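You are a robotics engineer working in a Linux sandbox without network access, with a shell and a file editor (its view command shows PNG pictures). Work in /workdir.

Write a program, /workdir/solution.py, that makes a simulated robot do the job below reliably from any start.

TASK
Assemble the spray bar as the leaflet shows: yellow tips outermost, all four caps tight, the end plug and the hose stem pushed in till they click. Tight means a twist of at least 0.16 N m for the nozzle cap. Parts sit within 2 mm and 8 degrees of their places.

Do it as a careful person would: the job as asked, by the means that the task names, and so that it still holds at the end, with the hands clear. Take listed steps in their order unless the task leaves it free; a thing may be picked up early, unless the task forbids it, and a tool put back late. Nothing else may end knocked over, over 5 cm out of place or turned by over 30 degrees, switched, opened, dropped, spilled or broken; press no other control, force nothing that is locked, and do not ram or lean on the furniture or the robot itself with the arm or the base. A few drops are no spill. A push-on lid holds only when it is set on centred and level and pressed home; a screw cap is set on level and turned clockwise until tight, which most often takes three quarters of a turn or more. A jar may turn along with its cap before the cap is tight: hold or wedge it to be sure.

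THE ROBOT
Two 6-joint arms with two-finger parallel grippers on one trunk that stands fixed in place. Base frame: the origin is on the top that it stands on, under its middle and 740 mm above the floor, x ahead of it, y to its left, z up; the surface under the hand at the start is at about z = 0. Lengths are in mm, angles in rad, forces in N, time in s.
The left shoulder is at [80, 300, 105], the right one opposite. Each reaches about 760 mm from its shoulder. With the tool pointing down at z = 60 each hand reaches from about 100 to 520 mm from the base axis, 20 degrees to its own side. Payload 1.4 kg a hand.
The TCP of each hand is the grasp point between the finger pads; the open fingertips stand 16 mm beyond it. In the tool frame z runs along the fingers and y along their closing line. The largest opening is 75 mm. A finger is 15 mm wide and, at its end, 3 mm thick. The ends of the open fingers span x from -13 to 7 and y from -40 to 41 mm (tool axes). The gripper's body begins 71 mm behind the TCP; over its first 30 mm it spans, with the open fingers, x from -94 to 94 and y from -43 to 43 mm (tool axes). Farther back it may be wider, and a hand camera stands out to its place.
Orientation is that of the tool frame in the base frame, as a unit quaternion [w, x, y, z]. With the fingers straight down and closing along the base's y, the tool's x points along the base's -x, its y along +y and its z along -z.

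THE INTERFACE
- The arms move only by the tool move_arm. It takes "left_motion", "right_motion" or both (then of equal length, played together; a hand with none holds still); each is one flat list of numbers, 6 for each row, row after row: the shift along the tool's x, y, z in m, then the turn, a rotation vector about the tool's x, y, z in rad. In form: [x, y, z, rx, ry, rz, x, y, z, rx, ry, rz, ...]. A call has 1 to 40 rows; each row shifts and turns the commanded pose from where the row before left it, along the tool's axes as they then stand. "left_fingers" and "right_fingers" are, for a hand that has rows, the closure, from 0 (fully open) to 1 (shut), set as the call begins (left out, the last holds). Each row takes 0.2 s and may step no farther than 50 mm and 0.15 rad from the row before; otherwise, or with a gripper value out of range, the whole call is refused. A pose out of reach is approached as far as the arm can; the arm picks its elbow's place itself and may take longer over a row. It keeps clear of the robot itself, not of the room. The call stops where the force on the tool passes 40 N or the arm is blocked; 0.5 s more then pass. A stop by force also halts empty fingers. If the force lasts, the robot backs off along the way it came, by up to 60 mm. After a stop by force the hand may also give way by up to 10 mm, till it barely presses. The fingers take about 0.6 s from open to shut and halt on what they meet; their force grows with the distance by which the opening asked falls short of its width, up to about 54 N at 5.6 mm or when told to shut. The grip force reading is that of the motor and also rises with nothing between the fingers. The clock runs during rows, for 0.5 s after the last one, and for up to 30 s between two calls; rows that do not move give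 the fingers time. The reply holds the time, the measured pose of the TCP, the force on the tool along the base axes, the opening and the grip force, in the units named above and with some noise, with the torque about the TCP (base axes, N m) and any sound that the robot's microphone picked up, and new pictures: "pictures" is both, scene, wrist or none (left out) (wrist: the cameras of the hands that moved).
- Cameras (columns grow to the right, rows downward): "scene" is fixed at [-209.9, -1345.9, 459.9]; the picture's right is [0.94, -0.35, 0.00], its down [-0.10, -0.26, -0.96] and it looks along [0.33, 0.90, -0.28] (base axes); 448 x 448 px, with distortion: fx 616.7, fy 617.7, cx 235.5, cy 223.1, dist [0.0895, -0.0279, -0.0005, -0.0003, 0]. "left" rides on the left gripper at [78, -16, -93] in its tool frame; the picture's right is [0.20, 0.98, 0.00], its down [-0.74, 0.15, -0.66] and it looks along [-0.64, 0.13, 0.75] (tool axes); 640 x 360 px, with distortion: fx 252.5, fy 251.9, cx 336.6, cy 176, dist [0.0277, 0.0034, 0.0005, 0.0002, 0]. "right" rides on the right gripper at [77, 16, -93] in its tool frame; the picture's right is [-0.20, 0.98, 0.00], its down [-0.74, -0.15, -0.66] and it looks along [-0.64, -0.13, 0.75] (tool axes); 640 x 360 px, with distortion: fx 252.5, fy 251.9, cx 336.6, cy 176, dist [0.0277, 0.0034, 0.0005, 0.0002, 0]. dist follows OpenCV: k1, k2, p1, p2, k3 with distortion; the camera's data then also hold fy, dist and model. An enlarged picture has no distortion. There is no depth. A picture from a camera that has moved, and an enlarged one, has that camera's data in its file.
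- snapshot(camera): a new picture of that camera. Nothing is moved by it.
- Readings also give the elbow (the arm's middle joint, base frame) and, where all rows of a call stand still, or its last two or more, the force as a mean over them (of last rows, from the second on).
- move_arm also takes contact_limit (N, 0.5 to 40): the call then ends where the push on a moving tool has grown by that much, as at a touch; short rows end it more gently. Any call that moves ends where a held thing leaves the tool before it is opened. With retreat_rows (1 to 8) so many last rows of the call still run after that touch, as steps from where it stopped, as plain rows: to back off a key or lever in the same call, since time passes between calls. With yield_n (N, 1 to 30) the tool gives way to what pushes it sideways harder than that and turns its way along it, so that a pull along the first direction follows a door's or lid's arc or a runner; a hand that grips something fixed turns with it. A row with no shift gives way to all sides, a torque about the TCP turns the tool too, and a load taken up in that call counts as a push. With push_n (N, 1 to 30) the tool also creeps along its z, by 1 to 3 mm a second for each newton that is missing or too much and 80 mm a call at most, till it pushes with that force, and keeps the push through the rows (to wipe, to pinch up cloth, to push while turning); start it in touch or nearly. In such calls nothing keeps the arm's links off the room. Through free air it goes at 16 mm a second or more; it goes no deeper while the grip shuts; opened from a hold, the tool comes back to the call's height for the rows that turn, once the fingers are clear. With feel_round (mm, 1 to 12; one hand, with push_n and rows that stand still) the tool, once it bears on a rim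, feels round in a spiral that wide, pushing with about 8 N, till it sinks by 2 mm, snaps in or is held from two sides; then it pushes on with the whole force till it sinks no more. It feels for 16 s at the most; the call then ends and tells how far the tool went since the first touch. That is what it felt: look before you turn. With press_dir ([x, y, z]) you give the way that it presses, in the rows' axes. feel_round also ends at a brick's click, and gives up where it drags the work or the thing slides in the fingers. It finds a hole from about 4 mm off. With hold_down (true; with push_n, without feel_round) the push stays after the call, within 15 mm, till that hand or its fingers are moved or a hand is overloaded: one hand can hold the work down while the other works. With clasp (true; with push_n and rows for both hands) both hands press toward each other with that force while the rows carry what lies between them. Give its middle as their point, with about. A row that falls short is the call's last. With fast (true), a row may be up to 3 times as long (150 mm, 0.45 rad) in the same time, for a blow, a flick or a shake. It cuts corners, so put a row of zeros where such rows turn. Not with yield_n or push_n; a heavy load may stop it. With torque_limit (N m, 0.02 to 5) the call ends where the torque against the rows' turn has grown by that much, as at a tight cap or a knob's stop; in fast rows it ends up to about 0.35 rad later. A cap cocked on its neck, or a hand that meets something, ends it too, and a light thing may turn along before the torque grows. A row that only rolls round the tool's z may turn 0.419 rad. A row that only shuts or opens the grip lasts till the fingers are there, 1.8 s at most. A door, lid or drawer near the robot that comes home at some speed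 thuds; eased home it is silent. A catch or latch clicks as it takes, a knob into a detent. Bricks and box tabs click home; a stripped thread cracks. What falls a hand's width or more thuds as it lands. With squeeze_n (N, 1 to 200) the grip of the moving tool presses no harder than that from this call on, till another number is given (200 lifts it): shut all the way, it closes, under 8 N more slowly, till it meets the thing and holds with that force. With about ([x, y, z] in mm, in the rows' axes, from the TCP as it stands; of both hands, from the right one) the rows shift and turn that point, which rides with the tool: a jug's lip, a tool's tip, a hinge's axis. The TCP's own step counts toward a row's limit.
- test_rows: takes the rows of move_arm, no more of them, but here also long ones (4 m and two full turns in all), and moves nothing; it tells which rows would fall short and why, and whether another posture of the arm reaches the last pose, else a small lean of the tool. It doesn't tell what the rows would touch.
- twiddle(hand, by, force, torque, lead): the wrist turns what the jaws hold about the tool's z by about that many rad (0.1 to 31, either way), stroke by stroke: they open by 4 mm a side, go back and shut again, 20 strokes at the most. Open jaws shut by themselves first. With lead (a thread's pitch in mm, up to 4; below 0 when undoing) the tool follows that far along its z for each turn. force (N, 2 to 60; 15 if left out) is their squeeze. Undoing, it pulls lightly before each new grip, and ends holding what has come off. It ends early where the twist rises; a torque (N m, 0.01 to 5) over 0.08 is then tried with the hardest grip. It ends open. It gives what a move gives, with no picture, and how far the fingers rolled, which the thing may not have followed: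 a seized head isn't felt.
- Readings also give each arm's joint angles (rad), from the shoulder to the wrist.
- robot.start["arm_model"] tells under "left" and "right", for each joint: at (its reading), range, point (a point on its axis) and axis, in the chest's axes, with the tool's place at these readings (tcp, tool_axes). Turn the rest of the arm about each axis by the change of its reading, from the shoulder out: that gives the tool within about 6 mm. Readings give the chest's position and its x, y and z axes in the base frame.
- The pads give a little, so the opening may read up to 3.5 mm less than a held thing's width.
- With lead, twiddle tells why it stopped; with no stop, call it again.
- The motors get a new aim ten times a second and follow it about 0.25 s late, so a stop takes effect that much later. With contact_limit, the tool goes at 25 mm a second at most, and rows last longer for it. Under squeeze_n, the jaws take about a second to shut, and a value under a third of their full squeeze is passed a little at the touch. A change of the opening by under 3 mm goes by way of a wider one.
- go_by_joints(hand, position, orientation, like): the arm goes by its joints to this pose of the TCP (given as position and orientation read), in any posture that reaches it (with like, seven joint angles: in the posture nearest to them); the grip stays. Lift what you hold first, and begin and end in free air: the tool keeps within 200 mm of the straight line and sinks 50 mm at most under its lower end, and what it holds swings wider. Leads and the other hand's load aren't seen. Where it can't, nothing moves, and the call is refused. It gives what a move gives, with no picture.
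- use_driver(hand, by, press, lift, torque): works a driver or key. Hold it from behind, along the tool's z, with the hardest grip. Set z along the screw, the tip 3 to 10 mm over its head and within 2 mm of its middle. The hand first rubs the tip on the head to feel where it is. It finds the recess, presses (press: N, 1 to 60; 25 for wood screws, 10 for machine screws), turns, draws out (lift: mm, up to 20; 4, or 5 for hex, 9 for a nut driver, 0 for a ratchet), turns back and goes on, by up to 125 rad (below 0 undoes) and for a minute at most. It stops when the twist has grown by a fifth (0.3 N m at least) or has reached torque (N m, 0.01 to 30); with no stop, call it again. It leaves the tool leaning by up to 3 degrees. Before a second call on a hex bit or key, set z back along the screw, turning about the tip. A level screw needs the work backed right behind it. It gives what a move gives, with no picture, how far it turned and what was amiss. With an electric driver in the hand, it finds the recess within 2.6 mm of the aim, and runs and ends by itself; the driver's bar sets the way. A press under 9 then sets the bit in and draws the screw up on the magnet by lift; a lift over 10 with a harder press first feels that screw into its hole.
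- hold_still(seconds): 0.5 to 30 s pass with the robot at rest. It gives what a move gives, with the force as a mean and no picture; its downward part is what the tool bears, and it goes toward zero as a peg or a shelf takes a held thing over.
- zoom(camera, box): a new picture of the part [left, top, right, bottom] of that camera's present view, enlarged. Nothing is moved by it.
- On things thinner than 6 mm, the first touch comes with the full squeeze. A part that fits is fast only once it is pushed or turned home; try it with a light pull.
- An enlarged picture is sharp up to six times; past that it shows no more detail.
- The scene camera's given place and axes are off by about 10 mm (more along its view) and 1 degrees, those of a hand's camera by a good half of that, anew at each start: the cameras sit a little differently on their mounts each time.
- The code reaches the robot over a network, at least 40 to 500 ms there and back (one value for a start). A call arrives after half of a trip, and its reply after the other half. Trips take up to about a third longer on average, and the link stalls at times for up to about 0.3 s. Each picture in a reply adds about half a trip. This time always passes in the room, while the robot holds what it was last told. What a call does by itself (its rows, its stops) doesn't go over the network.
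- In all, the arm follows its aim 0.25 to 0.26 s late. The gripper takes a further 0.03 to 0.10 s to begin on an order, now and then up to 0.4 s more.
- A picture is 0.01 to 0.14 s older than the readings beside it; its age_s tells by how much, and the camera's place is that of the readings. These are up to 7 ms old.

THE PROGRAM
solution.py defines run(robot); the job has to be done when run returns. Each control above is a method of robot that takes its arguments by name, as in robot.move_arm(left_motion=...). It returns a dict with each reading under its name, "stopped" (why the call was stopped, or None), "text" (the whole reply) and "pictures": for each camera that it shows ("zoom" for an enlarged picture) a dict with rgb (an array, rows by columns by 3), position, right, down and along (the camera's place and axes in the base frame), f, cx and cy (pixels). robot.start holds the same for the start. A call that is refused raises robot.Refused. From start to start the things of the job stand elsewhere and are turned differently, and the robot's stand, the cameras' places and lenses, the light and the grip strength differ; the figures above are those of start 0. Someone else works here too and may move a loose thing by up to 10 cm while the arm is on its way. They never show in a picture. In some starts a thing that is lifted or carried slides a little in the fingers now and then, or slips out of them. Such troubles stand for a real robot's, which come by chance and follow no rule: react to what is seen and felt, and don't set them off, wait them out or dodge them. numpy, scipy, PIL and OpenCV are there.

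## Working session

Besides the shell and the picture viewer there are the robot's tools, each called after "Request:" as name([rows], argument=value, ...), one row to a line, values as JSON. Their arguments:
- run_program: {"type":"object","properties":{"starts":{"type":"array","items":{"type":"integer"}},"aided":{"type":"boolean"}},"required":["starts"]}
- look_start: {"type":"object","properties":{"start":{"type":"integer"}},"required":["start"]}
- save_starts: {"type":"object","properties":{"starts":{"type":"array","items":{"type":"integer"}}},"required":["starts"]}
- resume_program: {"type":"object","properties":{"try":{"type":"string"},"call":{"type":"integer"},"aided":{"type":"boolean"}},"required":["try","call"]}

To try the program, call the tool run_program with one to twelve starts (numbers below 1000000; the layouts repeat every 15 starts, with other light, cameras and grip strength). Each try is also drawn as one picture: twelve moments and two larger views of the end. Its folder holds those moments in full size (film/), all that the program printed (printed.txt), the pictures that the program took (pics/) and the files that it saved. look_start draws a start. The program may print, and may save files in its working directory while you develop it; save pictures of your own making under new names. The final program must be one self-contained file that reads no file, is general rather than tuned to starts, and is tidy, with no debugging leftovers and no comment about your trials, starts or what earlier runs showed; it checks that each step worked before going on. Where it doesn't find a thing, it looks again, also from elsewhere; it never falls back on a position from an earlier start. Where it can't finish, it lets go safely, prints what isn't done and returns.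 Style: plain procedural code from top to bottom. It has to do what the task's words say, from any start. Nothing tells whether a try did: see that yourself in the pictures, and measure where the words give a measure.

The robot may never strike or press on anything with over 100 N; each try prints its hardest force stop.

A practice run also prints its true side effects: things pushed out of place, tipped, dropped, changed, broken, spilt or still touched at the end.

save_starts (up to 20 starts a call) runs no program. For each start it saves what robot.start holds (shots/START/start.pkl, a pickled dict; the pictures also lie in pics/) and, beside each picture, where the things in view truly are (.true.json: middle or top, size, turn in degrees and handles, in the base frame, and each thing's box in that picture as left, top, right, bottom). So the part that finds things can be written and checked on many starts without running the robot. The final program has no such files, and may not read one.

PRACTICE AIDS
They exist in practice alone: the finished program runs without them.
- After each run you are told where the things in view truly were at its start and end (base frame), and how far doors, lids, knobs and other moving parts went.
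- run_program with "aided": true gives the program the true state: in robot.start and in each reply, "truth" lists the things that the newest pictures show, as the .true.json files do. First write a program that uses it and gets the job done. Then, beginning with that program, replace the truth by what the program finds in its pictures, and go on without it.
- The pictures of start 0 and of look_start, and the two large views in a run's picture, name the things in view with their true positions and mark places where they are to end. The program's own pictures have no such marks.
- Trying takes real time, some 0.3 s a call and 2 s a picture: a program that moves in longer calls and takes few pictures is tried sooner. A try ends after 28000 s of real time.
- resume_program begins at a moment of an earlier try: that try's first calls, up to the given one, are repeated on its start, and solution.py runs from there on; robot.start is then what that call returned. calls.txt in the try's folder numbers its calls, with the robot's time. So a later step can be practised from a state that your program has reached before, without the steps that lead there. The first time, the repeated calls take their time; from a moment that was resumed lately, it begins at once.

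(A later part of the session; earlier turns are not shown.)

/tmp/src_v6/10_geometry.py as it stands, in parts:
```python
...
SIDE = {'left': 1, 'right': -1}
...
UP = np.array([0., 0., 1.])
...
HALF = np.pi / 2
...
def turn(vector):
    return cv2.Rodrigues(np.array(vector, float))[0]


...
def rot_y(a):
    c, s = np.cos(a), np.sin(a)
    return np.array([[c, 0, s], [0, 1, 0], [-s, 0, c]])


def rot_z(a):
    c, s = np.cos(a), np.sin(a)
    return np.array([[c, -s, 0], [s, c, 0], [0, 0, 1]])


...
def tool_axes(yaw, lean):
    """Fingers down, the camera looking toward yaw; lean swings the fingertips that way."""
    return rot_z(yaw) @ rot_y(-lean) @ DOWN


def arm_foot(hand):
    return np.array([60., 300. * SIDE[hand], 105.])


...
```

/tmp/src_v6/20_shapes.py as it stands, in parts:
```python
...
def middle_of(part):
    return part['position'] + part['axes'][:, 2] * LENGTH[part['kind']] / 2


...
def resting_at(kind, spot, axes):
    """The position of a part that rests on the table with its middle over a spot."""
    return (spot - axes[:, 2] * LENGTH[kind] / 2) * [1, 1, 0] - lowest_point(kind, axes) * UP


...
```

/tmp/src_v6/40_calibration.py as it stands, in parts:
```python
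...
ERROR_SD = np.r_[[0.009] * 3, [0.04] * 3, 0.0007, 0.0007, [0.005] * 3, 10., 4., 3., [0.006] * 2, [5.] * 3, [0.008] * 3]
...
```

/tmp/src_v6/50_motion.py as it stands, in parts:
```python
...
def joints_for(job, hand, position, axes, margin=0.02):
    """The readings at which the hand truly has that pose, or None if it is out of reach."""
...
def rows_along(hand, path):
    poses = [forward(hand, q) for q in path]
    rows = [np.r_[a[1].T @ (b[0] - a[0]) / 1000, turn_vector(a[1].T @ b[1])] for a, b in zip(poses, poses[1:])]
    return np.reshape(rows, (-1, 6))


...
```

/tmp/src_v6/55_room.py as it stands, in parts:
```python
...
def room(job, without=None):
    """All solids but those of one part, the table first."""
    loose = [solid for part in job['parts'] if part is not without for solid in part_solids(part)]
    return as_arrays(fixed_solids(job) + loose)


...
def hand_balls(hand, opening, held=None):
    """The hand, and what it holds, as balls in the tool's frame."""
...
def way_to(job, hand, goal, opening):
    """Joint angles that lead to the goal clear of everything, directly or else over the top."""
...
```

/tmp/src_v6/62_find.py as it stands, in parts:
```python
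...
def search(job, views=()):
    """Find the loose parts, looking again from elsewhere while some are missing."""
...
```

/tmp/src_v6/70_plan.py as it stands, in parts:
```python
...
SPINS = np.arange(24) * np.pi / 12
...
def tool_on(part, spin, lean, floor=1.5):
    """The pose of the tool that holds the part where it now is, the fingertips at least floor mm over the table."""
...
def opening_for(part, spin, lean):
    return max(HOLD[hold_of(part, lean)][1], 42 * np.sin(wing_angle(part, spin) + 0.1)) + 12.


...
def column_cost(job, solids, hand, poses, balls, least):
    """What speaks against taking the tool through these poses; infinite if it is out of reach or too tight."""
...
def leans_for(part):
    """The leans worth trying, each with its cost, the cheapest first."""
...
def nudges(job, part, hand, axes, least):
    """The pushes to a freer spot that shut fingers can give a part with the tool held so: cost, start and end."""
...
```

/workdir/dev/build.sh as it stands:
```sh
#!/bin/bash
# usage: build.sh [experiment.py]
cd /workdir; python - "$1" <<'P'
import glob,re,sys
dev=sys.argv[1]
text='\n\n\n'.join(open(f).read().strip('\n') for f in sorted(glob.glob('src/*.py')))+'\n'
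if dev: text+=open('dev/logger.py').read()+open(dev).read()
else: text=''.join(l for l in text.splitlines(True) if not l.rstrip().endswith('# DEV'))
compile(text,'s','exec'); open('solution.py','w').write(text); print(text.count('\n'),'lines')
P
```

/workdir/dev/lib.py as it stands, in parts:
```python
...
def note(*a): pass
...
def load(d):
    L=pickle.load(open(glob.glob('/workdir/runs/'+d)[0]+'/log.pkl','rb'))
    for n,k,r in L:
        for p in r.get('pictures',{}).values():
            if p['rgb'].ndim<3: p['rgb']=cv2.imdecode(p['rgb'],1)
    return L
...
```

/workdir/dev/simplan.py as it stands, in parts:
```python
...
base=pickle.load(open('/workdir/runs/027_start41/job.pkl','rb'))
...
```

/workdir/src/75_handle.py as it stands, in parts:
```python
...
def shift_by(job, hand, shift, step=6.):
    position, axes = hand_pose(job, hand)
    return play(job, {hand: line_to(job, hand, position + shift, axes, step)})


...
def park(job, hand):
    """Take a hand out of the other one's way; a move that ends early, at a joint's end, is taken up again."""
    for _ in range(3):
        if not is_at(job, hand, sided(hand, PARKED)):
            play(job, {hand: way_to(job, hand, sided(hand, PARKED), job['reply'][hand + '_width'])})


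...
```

```bash
cd /workdir && cat > dev/simfoot.py <<'E'
import sys
exec(open('/workdir/dev/simplan.py').read().split("if __name__")[0])
def foot_job(spot,heading,tilt,kind='tip',colour='red'):
    job=dict(base,parts=[],misses=[],refused={h:[] for h in SIDE},held={h:None for h in SIDE})
    job['errors']={h:base['errors'][h]*0 for h in SIDE}
    job['bar']=(np.array([340,-160,0.]),np.eye(3)); job['leaflet']=(np.array([500,-270,0.]),rot_y(0.6))
    axes=rot_z(heading)@rot_y(tilt)
    part=dict(kind=kind,colour=colour,position=resting_at(kind,np.r_[spot,0.],axes),axes=axes,known=True,place=None)
    job['parts']=[part]; return job,part
if __name__=='__main__':
    job,part=foot_job((111,-240),-1.9,0.8)
    solids=room(job,part)
    for hand in SIDE:
        for c,lean in leans_for(part):
            for spin in SPINS:
                axes=part['axes']@tool_axes(spin,lean)
                if axes[2,2]>-0.6 or abs(axes[2,1])>0.52: continue
                position=tool_on(part,spin,lean)[0]
                col=[(position+r*UP,axes) for r in(0,12,25,45)]
                cost=column_cost(job,solids,hand,col,hand_balls(hand,opening_for(part,spin,lean)),-2)
                if cost<np.inf: print(hand,round(lean,2),round(spin,2),axes[:,2],axes[:,0],round(cost,1),joints_for(job,hand,position,axes))
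    tilts = [np.eye(3)] + [turn(angle * rot_z(heading)[:, 0]) for angle in (0.45, 0.85) for heading in SPINS[::3]]
    for hand, spin, tilt in itertools.product(SIDE, SPINS[::2], tilts):
        axes = tilt @ tool_axes(spin, 0.)
        if joints_for(job, hand, middle_of(part), axes) is not None:
            o=sorted(nudges(job,part,hand,axes,-2),key=lambda o:o[0])
            if o: print('N',hand,axes[:,2],axes[:,0],len(o),round(o[0][0],1),o[0][1],o[0][2]-o[0][1])
E
time python dev/simfoot.py; grep -n "PARKED\b" src/*.py | head -3
```

```text
right -1.25 2.88 [-0.37 -0.31 -0.88] [-0.37 -0.82  0.44] 5.7 [ 0.86  0.07  2.4   1.16  1.5  -0.26]
right -1.38 2.88 [-0.41 -0.41 -0.81] [-0.32 -0.77  0.55] 2.1 [ 0.89  0.22  2.34  1.2   1.51 -0.25]
right -1.38 3.14 [-0.18 -0.52 -0.84] [-0.27 -0.79  0.55] 6.7 [ 1.1   0.17  2.38  1.17  1.65 -0.11]
N left [-0.31 -0.31 -0.9 ] [-0.95  0.05  0.31] 5 3.7 [  90.35 -220.32   20.65] [ 45.03 -26.     0.  ]
N left [-0.   -0.43 -0.9 ] [-1.  0.  0.] 5 3.6 [  88.75 -220.2    19.28] [ 45.03 -26.     0.  ]
N left [-0.   -0.75 -0.66] [-1.  0.  0.] 8 3.7 [  90.78 -216.31   16.79] [ 45.03 -26.     0.  ]
N left [-0.31 -0.31 -0.9 ] [-0.8  -0.43  0.42] 11 2.8 [  86.12 -235.08   20.52] [52.  0.  0.]
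N left [ 0.53 -0.53 -0.66] [-0.8  -0.56 -0.19] 6 2.0 [  83.39 -231.5    17.73] [36.  0.  0.]
N left [-0.   -0.75 -0.66] [ 1. -0. -0.] 11 1.1 [  92.94 -227.98   16.79] [52.  0.  0.]
N left [-0.   -0.75 -0.66] [ 0.87  0.33 -0.38] 3 15.2 [  90.82 -227.98   18.39] [20.  0.  0.]
N left [-0.53 -0.53 -0.66] [-0.17  0.83 -0.53] 17 2.6 [  95.21 -231.5    18.71] [52.  0.  0.]
N left [-0.53 -0.53 -0.66] [-0.56  0.8  -0.19] 17 1.2 [  90.16 -231.5    17.73] [52.  0.  0.]
N left [-0.   -0.75 -0.66] [-0.5   0.57 -0.65] 6 1.1 [  87.74 -227.98   18.69] [52.  0.  0.]
N left [-0.   -0.75 -0.66] [-0.87  0.33 -0.38] 11 1.1 [  83.81 -227.98   18.39] [52.  0.  0.]
N right [-0.31 -0.31 -0.9 ] [-0.95  0.05  0.31] 11 3.6 [  90.35 -220.32   20.65] [ 45.03 -26.     0.  ]
N right [-0.   -0.43 -0.9 ] [-1.  0.  0.] 5 3.7 [  88.75 -220.2    19.28] [ 45.03 -26.     0.  ]
N right [-0.31 -0.31 -0.9 ] [-0.8  -0.43  0.42] 8 1.1 [  86.12 -235.08   20.52] [52.  0.  0.]
N right [-0.   -0.43 -0.9 ] [-0.87 -0.45  0.22] 8 1.2 [  83.81 -233.04   20.39] [52.  0.  0.]
N right [-0.31 -0.31 -0.9 ] [-0.43 -0.8   0.42] 11 2.7 [  90.2  -235.08   20.52] [52.  0.  0.]
N right [-0.75  0.   -0.66] [-0. -1.  0.] 2 19.4 [  99.51 -226.43   16.79] [ 24.25 -14.     0.  ]
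N right [-0.31 -0.31 -0.9 ] [ 0.52 -0.85  0.11] 5 3.6 [  96.34 -223.77   19.92] [ 45.03 -26.     0.  ]
N right [-0.   -0.43 -0.9 ] [ 0.5  -0.78  0.38] 11 1.2 [  90.88 -233.04   20.7 ] [52.  0.  0.]
src/60_survey.py:7:PARKED = np.array([-0.9, 0.15, 1.35, 1.45, HALF, 0])
src/60_survey.py:43:    swing_both(job, {hand: sided(hand, PARKED) for hand in SIDE})
src/75_handle.py:51:        if not is_at(job, hand, sided(hand, PARKED)):
real	0m3.600s
user	0m3.509s
sys	0m0.095s
```

```bash
cd /workdir && python - <<'E'
import glob,pickle,collections,re
c=collections.Counter()
for f in sorted(glob.glob('runs/*/log.pkl'))[-40:]:
    try: L=pickle.load(open(f,'rb'))
    except Exception as e: continue
    for n,k,r in L:
        if n=='test_rows' and 'would meet' in r['text']:
            c[re.sub(r'[-\d.]+','#',r['text'])[:420]]+=1
for k,v in c.most_common(8): print(v,k,'\n')
E
```

```text
59 right hand would fall short: row # (row #: the arm would meet the robot's body; short by # mm and # rad; no clear posture reaches the last pose from here; it does with the tool turned by [#, #, #] rad about the base axes) 

36 right hand would fall short: row #, # (row #: the arm would meet the robot's body; short by # mm and # rad; no clear posture reaches the last pose from here; it does with the tool turned by [#, #, #] rad about the base axes) 

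30 right hand would fall short: row #, #, # (row #: the arm would meet the robot's body; short by # mm and # rad; no clear posture reaches the last pose from here) 

29 right hand would fall short: row #, # (row #: the arm would meet the robot's body; short by # mm and # rad; no clear posture reaches the last pose from here) 

26 left hand would fall short: row # (row #: the arm would meet the robot's body; short by # mm and # rad; no clear posture reaches the last pose from here; it does with the tool turned by [#, #, #] rad about the base axes) 

24 left hand would fall short: row #, #, # (row #: the arm would meet the robot's body; short by # mm and # rad; no clear posture reaches the last pose from here) 

15 right hand would fall short: row #, #, #, #, #, #, #, #, #, #, #, # (row #: the arm would meet the robot's body; short by # mm and # rad; another posture of the arm reaches the last pose) 

13 left hand would fall short: row #, # (row #: the arm would meet the robot's body; short by # mm and # rad; no clear posture reaches the last pose from here) 
```

```bash
cd /workdir && cat > dev/x_foot.py <<'E'

import re
def main(job):
    job['bar']=(np.array([340,-160,0.]),np.eye(3)); job['leaflet']=(np.array([600,-270,0.]),rot_y(0.6))
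    for hand in SIDE: shift_by(job,hand,60*UP)
    for hand in SIDE: park(job,hand)
    out=rot_z(0.87)[:,0]; foot=arm_foot('right')*[1,1,0]; R=[]
    for hand in SIDE:
        for lean,side in [(0,0),(0.25,0),(0.5,0),(0.75,0),(1.0,0),(1.2,0),(0.45,0.8),(0.45,-0.8),(0.85,0.8),(0.85,-0.8),(1.15,0.7),(0.6,1.5),(0.6,-1.5)]:
            for spin in SPINS[::3]:
                axes=turn(lean*rot_z(0.87+side+HALF)[:,0])@tool_axes(0.87+spin,0.)
                radii=[r for r in range(130,55,-5) if joints_for(job,hand,foot+r*out+18*UP,axes) is not None]
                if len(radii)<3 or radii[-1]>95: continue
                qs=[joints_for(job,hand,foot+r*out+18*UP,axes) for r in radii]
                path=way_to(job,hand,qs[0],0.); path=path[:-1:len(path)//22+1]
                rows=rows_along(hand,path+qs)
                try: text=job['robot'].test_rows(**{hand+'_motion':rows.ravel().tolist()})['text']
                except job['robot'].Refused as e: text='REF '+str(e)
                m=re.search(r'\(row (\d+)',text); k=int(m.group(1))-len(path) if m else None
                R.append((hand,lean,side,round(spin,2),radii[0],radii[-1],None if k is None else (radii[k] if 0<=k<len(radii) else 'way'),re.sub(r'.*\(row \d+: ','',text)[:45]))
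                note(*R[-1])
E
dev/build.sh dev/x_foot.py
```

```text
2357 lines
```

Request:
resume_program(try="072_start272", call=1)

```text
start 272: the program crashed; ended at 2 s after 0 calls; force stops 0; side effects: none; picture: runs/073_start272/film.png
truly, at the start (base frame, mm): tip filter middle [286.0, 68.0, 15.0], turned 149.0 degrees; spray tip middle [338.0, -462.0, 11.0], turned 30.0 degrees; tip filter middle [167.0, -126.0, 15.0], turned 161.0 degrees; spray tip middle [151.0, -210.0, 11.0], turned -129.0 degrees; tip filter middle [368.0, 144.0, 15.0], turned -34.0 degrees; spray tip middle [138.0, -254.0, 11.0], turned -58.0 degrees; tip filter middle [270.0, -250.0, 15.0], turned -134.0 degrees; spray tip middle [280.0, -86.0, 11.0], turned -69.0 degrees; nozzle cap middle [275.0, -142.0, 11.0], turned 82.0 degrees; nozzle cap middle [101.0, -502.0, 11.0], turned -12.0 degrees; nozzle cap middle [269.0, -342.0, 11.0], turned 139.0 degrees; end plug middle [403.0, 8.0, 10.0], turned -105.0 degrees; hose stem middle [332.0, -389.0, 10.0], turned 118.0 degrees; spray bar leaflet middle [566.0, -284.0, 133.0], turned -86.0 degrees
truly, at the end (base frame, mm): tip filter middle [286.0, 68.0, 15.0], turned 149.0 degrees; spray tip middle [338.0, -462.0, 11.0], turned 30.0 degrees; tip filter middle [167.0, -126.0, 15.0], turned 161.0 degrees; spray tip middle [151.0, -210.0, 11.0], turned -129.0 degrees; tip filter middle [368.0, 144.0, 15.0], turned -34.0 degrees; spray tip middle [138.0, -254.0, 11.0], turned -58.0 degrees; tip filter middle [270.0, -250.0, 15.0], turned -134.0 degrees; spray tip middle [280.0, -86.0, 11.0], turned -69.0 degrees; nozzle cap middle [275.0, -142.0, 11.0], turned 82.0 degrees; nozzle cap middle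 [101.0, -502.0, 11.0], turned -12.0 degrees; nozzle cap middle [269.0, -342.0, 11.0], turned 139.0 degrees; end plug middle [403.0, 8.0, 10.0], turned -105.0 degrees; hose stem middle [332.0, -389.0, 10.0], turned 118.0 degrees; spray bar leaflet middle [566.0, -284.0, 133.0], turned -86.0 degrees
Traceback (most recent call last):
  File "solution.py", line 2317, in run
    robot=Log(robot); JOB[0]=dict(robot=robot); job=new_job(robot); JOB[0]=job
                                                    ~~~~~~~^^^^^^^
  File "solution.py", line 2260, in new_job
    mount={hand: relative(read_pose(start, hand), given_pose(start['pictures'][hand])) for hand in SIDE},
                                                             ~~~~~~~~~~~~~~~~~^^^^^^
KeyError: 'left'
```

```bash
cd /workdir && cat >> dev/x_foot.py <<'E'
def new_job(robot):
    return dict(robot=robot, reply=robot.hold_still(seconds=0.5), rounds=0, bar=None, parts=[], marks=[], misses=[], lens={},
                lost=False, clicked=False, held={hand: None for hand in SIDE}, refused={hand: [] for hand in SIDE},
                errors={hand: np.zeros(len(ERROR_SD)) for hand in SIDE})
E
dev/build.sh dev/x_foot.py
```

```text
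2361 lines
```

Request:
resume_program(try="072_start272", call=1)

```text
start 272: the program ran to its end; ended at 59 s after 122 calls; force stops 0; side effects: none; picture: runs/074_start272/film.png
truly, at the start (base frame, mm): tip filter middle [286.0, 68.0, 15.0], turned 149.0 degrees; spray tip middle [338.0, -462.0, 11.0], turned 30.0 degrees; tip filter middle [167.0, -126.0, 15.0], turned 161.0 degrees; spray tip middle [151.0, -210.0, 11.0], turned -129.0 degrees; tip filter middle [368.0, 144.0, 15.0], turned -34.0 degrees; spray tip middle [138.0, -254.0, 11.0], turned -58.0 degrees; tip filter middle [270.0, -250.0, 15.0], turned -134.0 degrees; spray tip middle [280.0, -86.0, 11.0], turned -69.0 degrees; nozzle cap middle [275.0, -142.0, 11.0], turned 82.0 degrees; nozzle cap middle [101.0, -502.0, 11.0], turned -12.0 degrees; nozzle cap middle [269.0, -342.0, 11.0], turned 139.0 degrees; end plug middle [403.0, 8.0, 10.0], turned -105.0 degrees; hose stem middle [332.0, -389.0, 10.0], turned 118.0 degrees; spray bar leaflet middle [566.0, -284.0, 133.0], turned -86.0 degrees
truly, at the end (base frame, mm): tip filter middle [286.0, 68.0, 15.0], turned 149.0 degrees; spray tip middle [338.0, -462.0, 11.0], turned 30.0 degrees; tip filter middle [167.0, -126.0, 15.0], turned 161.0 degrees; spray tip middle [151.0, -210.0, 11.0], turned -129.0 degrees; tip filter middle [368.0, 144.0, 15.0], turned -34.0 degrees; spray tip middle [138.0, -254.0, 11.0], turned -58.0 degrees; tip filter middle [270.0, -250.0, 15.0], turned -134.0 degrees; spray tip middle [280.0, -86.0, 11.0], turned -69.0 degrees; nozzle cap middle [275.0, -142.0, 11.0], turned 82.0 degrees; nozzle cap middle [101.0, -502.0, 11.0], turned -12.0 degrees; nozzle cap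 middle [269.0, -342.0, 11.0], turned 139.0 degrees; hose stem middle [332.0, -389.0, 10.0], turned 118.0 degrees; blue ring nut middle [320.0, -840.0, 9.0], turned -90.0 degrees; clear strainer dome middle [230.0, -860.0, 29.0], turned -90.0 degrees; clogged screen middle [410.0, -840.0, 25.0], turned -90.0 degrees; spray bar leaflet middle [566.0, -284.0, 133.0], turned -86.0 degrees
```

```bash
cd /workdir && cp /tmp/final_v6.py solution.py; cat runs/074*/printed.txt; cat runs/074*/notes.txt | cut -c1-100
```

```text
2    >> ['left hand out of reach, approached as far as the arm can: row 5 (row 5: joint 4 at its end
3    >> ['right hand out of reach, approached as far as the arm can: row 5 (row 5: joint 4 at its en
6 left 0.25 0 2.36 130 60 120 the arm would meet the robot's body; short by
7 left 0.25 0 5.5 130 65 75 the arm would meet the other arm; short by 4.
8 left 0.5 0 2.36 130 60 100 the arm would meet the other arm; short by 6.
9 left 0.5 0 3.14 130 60 115 the arm would meet the robot's body; short by
10 left 0.5 0 3.93 130 65 125 the arm would meet the robot's body; short by
11 left 0.5 0 4.71 130 60 110 the arm would meet the robot's body; short by
12 left 0.5 0 5.5 130 60 60 the arm would meet the robot's body; short by
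13 left 0.75 0 2.36 130 60 85 the arm would meet the other arm; short by 4.
14 left 0.75 0 3.14 130 60 105 the arm would meet the robot's body; short by
15 left 0.75 0 3.93 130 60 120 the arm would meet the robot's body; short by
16 left 0.75 0 4.71 130 60 115 the arm would meet the robot's body; short by
17 left 0.75 0 5.5 130 60 60 the arm would meet the robot's body; short by
18 left 1.0 0 2.36 130 60 70 the arm would meet the robot's body; short by
19 left 1.0 0 3.14 130 60 105 the arm would meet the robot's body; short by
20 left 1.0 0 3.93 130 60 120 the arm would meet the robot's body; short by
21 left 1.0 0 4.71 130 60 110 the arm would meet the robot's body; short by
22 left 1.0 0 5.5 130 60 65 the arm would meet the robot's body; short by
23 left 1.2 0 2.36 130 60 65 the arm would meet the robot's body; short by
24 left 1.2 0 3.14 130 60 100 the arm would meet the robot's body; short by
25 left 1.2 0 3.93 130 60 115 the arm would meet the robot's body; short by
26 left 1.2 0 4.71 130 60 105 the arm would meet the robot's body; short by
27 left 1.2 0 5.5 130 60 60 the arm would meet the robot's body; short by
28 left 0.45 0.8 2.36 130 60 130 the arm would meet the robot's body; short by
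29 left 0.45 0.8 3.14 130 60 130 the arm would meet the robot's body; short by
30 left 0.45 0.8 3.93 130 60 130 the arm would meet the robot's body; short by
31 left 0.45 0.8 4.71 130 60 125 the arm would meet the robot's body; short by
32 left 0.45 0.8 5.5 130 60 80 the arm would meet the other arm; short by 7.
33 left 0.85 0.8 2.36 130 60 115 the arm would meet the robot's body; short by
34 left 0.85 0.8 3.14 130 60 125 the arm would meet the robot's body; short by
35 left 0.85 0.8 3.93 130 60 way the arm would meet the robot's body; short by
36 left 0.85 0.8 4.71 130 60 120 the arm would meet the robot's body; short by
37 left 0.85 0.8 5.5 130 60 70 the arm would meet the robot's body; short by
38 left 1.15 0.7 2.36 130 60 100 the arm would meet the robot's body; short by
39 left 1.15 0.7 3.14 130 60 110 the arm would meet the robot's body; short by
40 left 1.15 0.7 3.93 130 60 125 the arm would meet the robot's body; short by
41 left 1.15 0.7 4.71 130 60 115 the arm would meet the robot's body; short by
42 left 1.15 0.7 5.5 130 60 65 the arm would meet the robot's body; short by
43 left 0.6 1.5 2.36 130 60 130 the arm would meet the robot's body; short by
44 left 0.6 1.5 3.14 130 60 way the arm would meet the robot's body; short by
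45 left 0.6 1.5 3.93 130 60 130 the arm would meet the other arm; short by 43
46 left 0.6 1.5 4.71 130 60 130 the arm would meet the robot's body; short by
47 left 0.6 1.5 5.5 130 60 95 the arm would meet the other arm; short by 7.
48 right 0 0 0.0 130 60 way the arm would meet the robot's body; short by
49 right 0 0 0.79 130 60 130 the arm would meet the robot's body; short by
50 right 0 0 1.57 130 60 way the arm would meet the robot's body; short by
51 right 0 0 2.36 125 60 way the arm would meet the robot's body; short by
52 right 0 0 3.93 125 60 way the arm would meet the robot's body; short by
53 right 0 0 4.71 130 60 125 the arm would meet the robot's body; short by
54 right 0 0 5.5 130 60 95 the arm would meet the robot's body; short by
55 right 0.25 0 0.0 130 60 130 the arm would meet the robot's body; short by
56 right 0.25 0 0.79 130 60 125 the arm would meet the robot's body; short by
57 right 0.25 0 1.57 130 60 way the arm would meet the robot's body; short by
58 right 0.25 0 2.36 80 60 way the arm would meet the robot's body; short by
59 right 0.25 0 3.93 80 60 way the arm would meet the robot's body; short by
60 right 0.25 0 4.71 130 60 110 the arm would meet the robot's body; short by
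61 right 0.25 0 5.5 130 60 75 the arm would meet the robot's body; short by
62 right 0.5 0 0.0 130 60 100 the arm would meet the robot's body; short by
63 right 0.5 0 0.79 130 60 120 the arm would meet the robot's body; short by
64 right 0.5 0 1.57 130 60 125 the arm would meet the robot's body; short by
65 right 0.5 0 4.71 130 60 110 the arm would meet the robot's body; short by
66 right 0.5 0 5.5 130 60 60 the arm would meet the robot's body; short by
67 right 0.75 0 0.0 130 60 90 the arm would meet the robot's body; short by
68 right 0.75 0 0.79 130 60 120 the arm would meet the robot's body; short by
69 right 0.75 0 1.57 130 60 115 the arm would meet the robot's body; short by
70 right 0.75 0 4.71 130 60 110 the arm would meet the robot's body; short by
71 right 0.75 0 5.5 130 60 60 the arm would meet the robot's body; short by
72 right 1.0 0 0.0 130 60 80 the arm would meet the robot's body; short by
73 right 1.0 0 0.79 130 60 120 the arm would meet the robot's body; short by
74 right 1.0 0 1.57 125 60 105 the arm would meet the robot's body; short by
75 right 1.0 0 4.71 125 60 105 the arm would meet the robot's body; short by
76 right 1.0 0 5.5 130 60 60 the arm would meet the robot's body; short by
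77 right 1.2 0 0.0 110 60 75 the arm would meet the robot's body; short by
78 right 1.2 0 0.79 100 60 way the arm would meet the robot's body; short by
79 right 1.2 0 1.57 80 60 way the arm would meet the robot's body; short by
80 right 1.2 0 4.71 80 60 80 the arm would meet the robot's body; short by
81 right 1.2 0 5.5 100 60 60 the arm would meet the robot's body; short by
82 right 0.45 0.8 0.0 130 60 100 the arm would meet the robot's body; short by
83 right 0.45 0.8 0.79 130 60 125 the arm would meet the robot's body; short by
84 right 0.45 0.8 1.57 130 60 130 the arm would meet the robot's body; short by
85 right 0.45 0.8 2.36 130 60 way the arm would meet the robot's body; short by
86 right 0.45 0.8 4.71 130 60 125 the arm would meet the robot's body; short by
87 right 0.45 0.8 5.5 130 60 80 the arm would meet the robot's body; short by
88 right 0.45 -0.8 0.0 130 60 125 the arm would meet the robot's body; short by
89 right 0.45 -0.8 0.79 130 60 120 the arm would meet the robot's body; short by
90 right 0.45 -0.8 1.57 130 60 125 the arm would meet the robot's body; short by
91 right 0.45 -0.8 3.93 130 60 130 the arm would meet the robot's body; short by
92 right 0.45 -0.8 4.71 130 60 105 the arm would meet the robot's body; short by
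93 right 0.45 -0.8 5.5 130 60 60 the arm would meet the robot's body; short by
94 right 0.85 0.8 0.0 130 60 75 the arm would meet the robot's body; short by
95 right 0.85 0.8 0.79 130 60 120 the arm would meet the robot's body; short by
96 right 0.85 0.8 1.57 130 60 130 the arm would meet the robot's body; short by
97 right 0.85 0.8 2.36 130 60 115 the arm would meet the robot's body; short by
98 right 0.85 0.8 4.71 130 70 120 the arm would meet the robot's body; short by
99 right 0.85 0.8 5.5 130 60 65 the arm would meet the robot's body; short by
100 right 0.85 -0.8 0.0 130 60 100 the arm would meet the robot's body; short by
101 right 0.85 -0.8 0.79 130 60 120 the arm would meet the robot's body; short by
102 right 0.85 -0.8 1.57 130 70 110 the arm would meet the robot's body; short by
103 right 0.85 -0.8 3.93 130 60 120 the arm would meet the robot's body; short by
104 right 0.85 -0.8 4.71 130 60 110 the arm would meet the robot's body; short by
105 right 0.85 -0.8 5.5 130 60 None every row is in reach
106 right 1.15 0.7 0.0 130 60 None every row is in reach
107 right 1.15 0.7 0.79 130 60 115 the arm would meet the robot's body; short by
108 right 1.15 0.7 1.57 130 60 125 the arm would meet the robot's body; short by
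109 right 1.15 0.7 2.36 115 60 100 the arm would meet the robot's body; short by
110 right 1.15 0.7 5.5 105 60 60 the arm would meet the robot's body; short by
111 right 0.6 1.5 0.0 130 60 95 the arm would meet the robot's body; short by
112 right 0.6 1.5 0.79 130 60 way the arm would meet the robot's body; short by
113 right 0.6 1.5 1.57 130 60 way the arm would meet the robot's body; short by
114 right 0.6 1.5 2.36 130 60 way the arm would meet the robot's body; short by
115 right 0.6 1.5 3.14 90 60 way the arm would meet the robot's body; short by
116 right 0.6 1.5 5.5 130 60 105 the arm would meet the robot's body; short by
117 right 0.6 -1.5 0.0 130 60 way the arm would meet the robot's body; short by
118 right 0.6 -1.5 0.79 130 60 120 the arm would meet the robot's body; short by
119 right 0.6 -1.5 3.14 90 60 way the arm would meet the robot's body; short by
120 right 0.6 -1.5 3.93 130 60 130 the arm would meet the robot's body; short by
121 right 0.6 -1.5 4.71 130 60 105 the arm would meet the robot's body; short by
122 right 0.6 -1.5 5.5 130 60 110 the arm would meet the robot's body; short by
```

```bash
cd /workdir && sed -n 158,190p runs/072_start272/calls.txt | tr '\n' ';'; echo; cat src/60_survey.py | head -120; cat src/65_identify.py
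```

```text
158 356.4 s test_rows;159 356.9 s test_rows;160 362.5 s move_arm;161 362.9 s zoom;162 367.2 s move_arm;163 370.4 s move_arm;164 377.4 s move_arm;165 381.2 s move_arm;166 384.0 s move_arm;167 387.1 s move_arm;168 391.5 s move_arm;169 395.3 s move_arm;170 398.7 s move_arm;171 401.5 s move_arm;172 405.8 s move_arm;173 412.2 s move_arm;174 416.0 s move_arm;175 418.8 s move_arm;176 422.0 s move_arm;177 426.4 s move_arm;178 430.1 s move_arm;179 433.6 s move_arm;180 436.4 s move_arm;181 440.8 s move_arm;182 445.6 s move_arm;183 447.6 s test_rows;184 448.7 s test_rows;185 449.3 s test_rows;186 449.8 s test_rows;187 450.9 s test_rows;188 459.8 s move_arm;189 460.8 s move_arm;190 461.1 s zoom;


# ---------------------------------------------------------------- survey
# Joint angles of the right arm; the left arm takes their mirror images, half a round later.

RAISED = np.array([0, 0.2, 1.35, 1.45, HALF, 0])
PARKED = np.array([-0.9, 0.15, 1.35, 1.45, HALF, 0])
ROUND = np.array([(-1.57, -0.23, 1.69, 1.42, 1.43, 1.23), (-1.41, -0.27, 1.56, 1.38, 1.3, 1.79),
                  (-1.5, -0.1, 1.6, 1.48, 0.97, 1.7), (-0.94, -0.22, 1.58, 1.21, 1.21, 1.6),
                  (-0.95, -0.1, 1.6, 1.48, 0.97, 1.7), (-0.7, -0.31, 1.64, 1.46, 1.15, 1.),
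                  (-0.4, -0.1, 1.6, 1.48, 0.97, 1.7), (0.1, -0.1, 1.6, 1.48, 0.97, 1.7),
                  (0.55, -0.1, 1.6, 1.48, 0.97, 1.7), (0.95, -0.35, 1.9, 1.48, 1.12, 1.5),
                  (0.9, -0.35, 1.95, 1.45, 1.57, 0.5), (0.6, 0.1, 1.6, 1.35, 1.57, 0.),
                  (0.5, 0.35, 1.35, 1.25, 1.77, -0.8), (0.9, 0.1, 1.6, 1.3, 2.17, -1.7),
                  (0.4, 0.1, 1.6, 1.3, 2.17, -1.7), (-0.2, -0.3, 1.9, 1.45, 2.12, -1.6),
                  (-0.7, -0.3, 1.9, 1.45, 2.12, -1.6), (-0.3, 0., 1.6, 1.4, 1.57, 0.)])


def sided(hand, q):
    return q if hand == 'right' else mirrored(q)


def swing_both(job, goals, pictures='none'):
    count = max(len(sweep(hand, joints_now(job, hand), q)) for hand, q in goals.items()) - 1
    paths = {hand: sweep(hand, joints_now(job, hand), q, count) for hand, q in goals.items()}
    return play(job, paths, 3, pictures, left_fingers=0., right_fingers=0.)


def digest(view):
    """Of a wide view only what is needed later: its patches of colour and how dark it is."""
    return dict(view, rgb=None, blobs=colour_blobs(view), cache={'black': tint(view, 'black')})


def look_round(job):
    """Wide views of the whole table; each round takes them from slightly other places."""
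    shifted = ROUND + [(0., -0.18, 0.15)[job['rounds'] % 3], 0, 0, 0, 0, 0]
    job['rounds'] += 1
    views = []
    swing_both(job, {hand: RAISED for hand in SIDE})
    for right, left in zip(shifted, np.roll(shifted, len(ROUND) // 2, 0)):
        pictures = swing_both(job, {'right': right, 'left': mirrored(left)}, 'wrist').get('pictures', {})
        views += [digest(view_of(job, hand, pictures[hand])) for hand in SIDE if hand in pictures]
    swing_both(job, {hand: sided(hand, PARKED) for hand in SIDE})
    return views


def calibrate(job, views):
    spots = [spot for view in views for spot in spots_of(view)]
    job['errors'] = rough_errors(views, spots)
    settle_views(job['errors'], views)
    job['marks'] = [mark_of(group) for group in gather(spots) if len(group) > 1]
    adjust(job, 3)
    for hand in SIDE:
        own = [view for view in views if view['hand'] == hand]
        measure_mount(job, hand, own)
        job['lens'][hand] = dict({key: own[0][key] for key in ('f', 'centre', 'dist')},
                                 white=np.median([view['white'] for view in own], 0))
    adjust(job, 6)
    settle_views(job['errors'], views)




# ---------------------------------------------------------------- a part seen from close by

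def pointing(axis):
    """Axes whose z lies along a level axis, with y level too."""
    level = unit(np.cross(UP, axis))
    return np.c_[np.cross(level, unit(axis)), level, unit(axis)]


def silhouette(view, pieces):
    mask = np.zeros(view['size'], np.uint8)
    for piece in pieces:
        cv2.fillConvexPoly(mask, np.int32(np.round(hull_of(view, piece)[1])), 1)
    return mask > view['hidden']


def overlap(a, b):
    return (a & b).sum() / max((a | b).sum(), 1)


def patch_near(view, colour, place, reach):
    """The mask and middle of the patch of that colour which lies nearest to the line of sight to a place."""
    least, most = SPOT[colour][1:]
    blobs = [blob for blob in colour_blobs(view)
             if blob['colour'] == colour and 0.5 * least < blob_size(view, blob, place[2]) < 1.1 * most]
    blob = min(blobs, key=lambda b: norm(on_level(view, b['pixel'], place[2]) - place), default=None)
    if blob is None or norm(on_level(view, blob['pixel'], place[2]) - place) > reach:
        return None, None
    mask = cv2.fillPoly(np.zeros(view['size'], np.uint8), [blob['contour']], 1) > view['hidden']
    return (mask, np.argwhere(mask).mean(0)[::-1]) if mask.any() else (None, None)


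def mesh_evidence(view, position, axes):
    """The share of a filter's grey body that shows detail, which the bare table doesn't."""
    grey = cv2.GaussianBlur(view['rgb'].mean(2), (0, 0), 1.2)
    detail = np.hypot(*np.gradient(grey)) > 0.004
    body, ring = (silhouette(view, placed([piece], position, axes)) for piece in SHAPE['filter'])
    body &= ~ndimage.binary_dilation(ring, iterations=8)
    return detail[body].sum() / (body.sum() + 50)


def orifice_fits(view, colour, position, axes):
    """Whether the dark orifice of a tip shows if its end faces the camera, and only then."""
    end = position + LENGTH['tip'] * axes[:, 2]
    facing = unit(view['place'] - end) @ axes[:, 2]
    middle, ring = (sample(tint(view, colour), project(view, end + round_piece((radius, 0), sides=8) @ axes.T))
                    for radius in (0.5, 2.5))
    return abs(facing) < 0.4 or (facing > 0) == (middle.min() < 0.5 * np.median(ring))


def coloured_pose(view, colour, place, hiding):
    """The pose of the coloured part near that place, standing or lying, or None."""
    mask, pixel = patch_near(view, colour, place, 35.)
    if mask is None:
        return None
    kind, shape, guesses, fits = KIND[colour], layers_of(colour)[0][0], [], []
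    for axes in [axes for tilt in RESTING_TILTS[kind] for axes in attitudes_at(tilt, 16)]:
        middle = axes @ np.vstack(shape).mean(0)
        level = middle[2] - lowest_point(kind, axes)
        position = on_level(view, pixel, level) - middle
        for _ in range(3):
            drawn = cv2.moments(np.uint8(silhouette(view, placed(shape, position, axes))))
            if drawn['m00']:
                centre = np.array([drawn['m10'], drawn['m01']]) / drawn['m00']
                position = position + on_level(view, pixel, level) - on_level(view, centre, level)
        guesses.append((overlap(mask, silhouette(view, placed(shape, position, axes))), position, axes))
    for _, position, axes in sorted(guesses, key=lambda guess: -guess[0])[:7]:
        loose = (0.005, 0.005, 0.001) if abs(axes[2, 2]) > 0.9 else (0.3, 0.02, 0.03)
        fit = fit_shape(view, layers_of(colour), position, axes, 5., loose, 3., hiding)
        fit['score'] = (fit['match'] + 2 * overlap(mask, silhouette(view, placed(shape, fit['position'], fit['axes'])))
                        - 0.01 * abs(fit['position'][2] - position[2]))
        if kind == 'filter':
            fit['score'] += 0.5 * mesh_evidence(view, fit['position'], fit['axes'])
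        if kind == 'tip':
            fit['score'] += 0.4 * orifice_fits(view, colour, fit['position'], fit['axes'])
        fits.append(fit)
    return max(fits, key=lambda fit: fit['score'], default=None)


def with_wings(view, position, axes, hiding):
    """A cap's axes, turned about z till its wings lie where the picture shows them."""
    body, dark = placed(SHAPE['cap'][:1], position, axes), tint(view, 'black')
    step = 0.8 * view['f'][0] / norm(position - view['place'])

    def contrast(turned):
        points, normals = outline(view, SHAPE['cap'][1:], position, turned, body + hiding, 3.)
        pixels = project(view, points @ turned.T + position)
        inner, outer = (sample(dark, pixels + side * step * normals) for side in (-1, 1))
        return np.clip(inner - outer - 0.06, -0.1, 0.1).sum()

    return max((axes @ rot_z(angle) for angle in np.arange(-HALF, HALF, 0.045)), key=contrast)


def cap_spots(view, place, hiding):
    """The three spots near a place where the outlines of a cap best meet sharp edges."""
    step = 0.8 * view['f'][0] / norm(place - view['place'])
    covered = cv2.dilate(np.uint8(silhouette(view, hiding)) | view['hidden'], np.ones((int(5 * step),) * 2))
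    spots, score = table_grid(place, (20, 20), 1., 0), 0.
    for shape in (SHAPE['cap'][:1], CAP_HOLE):
        points, normals = outline(dict(view, hidden=0 * covered), shape, place, np.eye(3))
        pixels = project(view, spots[:, :, None] + points)
        inner, outer = (sample(tint(view, 'black'), pixels + side * step * normals) for side in (-1, 1))
        fall = np.abs(inner - outer) if shape is CAP_HOLE else inner - outer
        free = in_picture(view, pixels) & (sample(covered, pixels) == 0)
        score += (np.clip(fall - 0.02, -0.03, 0.08) * free).sum(2) / max(len(points), 1)
    peaks = score == ndimage.maximum_filter(score, 7)
    return spots[peaks][np.argsort(-score[peaks])[:3]]


def cap_pose(view, place, hiding):
    """The pose of the cap near that place."""
    body = [(shape[:1], *rest) for shape, *rest in layers_of('black')]
    fits = [fit_shape(view, body, spot, np.eye(3), 4., 0.005, 2.5, hiding)
            for spot in cap_spots(view, place * [1, 1, 0], hiding)]
    fit = max(fits, key=lambda fit: fit['match'] * fit['seen'])
    axes = with_wings(view, fit['position'], fit['axes'], hiding)
    return fit_shape(view, layers_of('black'), fit['position'], axes, 2., (0.005, 0.005, 0.03), 1.5, hiding)


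def own_fingers(job, view):
    hand = view['hand']
    return placed(finger_shape(job['reply'][hand + '_width']), *true_hand(hand, job['errors'][hand], view['q']))


def examine(job, hand, part):
    """Find how the part lies; tell whether it was there."""
    place, is_cap = middle_of(part), part['kind'] == 'cap'
    around = place + (LENGTH[part['kind']] / 2 + 6) * np.vstack([np.eye(3), -np.eye(3)])
    view = view_past(job, hand, around, 16., place, part)
    fingers = own_fingers(job, view)
    fit = cap_pose(view, place, fingers) if is_cap else coloured_pose(view, part['colour'], place, fingers)
    show(view, 'examine', fit and [(layers_of(part['colour']), fit)])  # DEV
    note(' examined', fit and (fit['position'], fit['axes'][:, 2], round(fit['match'], 2)), truth_near(job, place))  # DEV
    if fit is None or fit['match'] < (0.62 if is_cap else 0.55):
        return False
    part.update(position=fit['position'], axes=fit['axes'], known=True)
    return True


def refit(job, hand, part, shift_sd=3.):
    """Measure again a part whose pose is nearly known; tell whether it was there."""
    layers = layers_of(part['colour'])
    if part['place'] is not None:
        shape, colour, _, high = layers[0]
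        layers = [(shape, colour, {'tip': 5, 'plug': 13, 'stem': 13}.get(part['kind'], 0), high)]
    view = view_past(job, hand, body_of(part), 6., middle_of(part), part)
    loose = (0.004, 0.004, 0.15 if part['kind'] == 'cap' else 0.02)
    for reach in (3.5, 7.):
        fit = fit_shape(view, layers, part['position'], part['axes'], shift_sd, loose, reach, own_fingers(job, view))
        if fit['match'] > 0.55:
            part.update(position=fit['position'], axes=fit['axes'])
            break
    show(view, 'refit', [(layers, fit)])  # DEV
    return fit['match'] > 0.55
```

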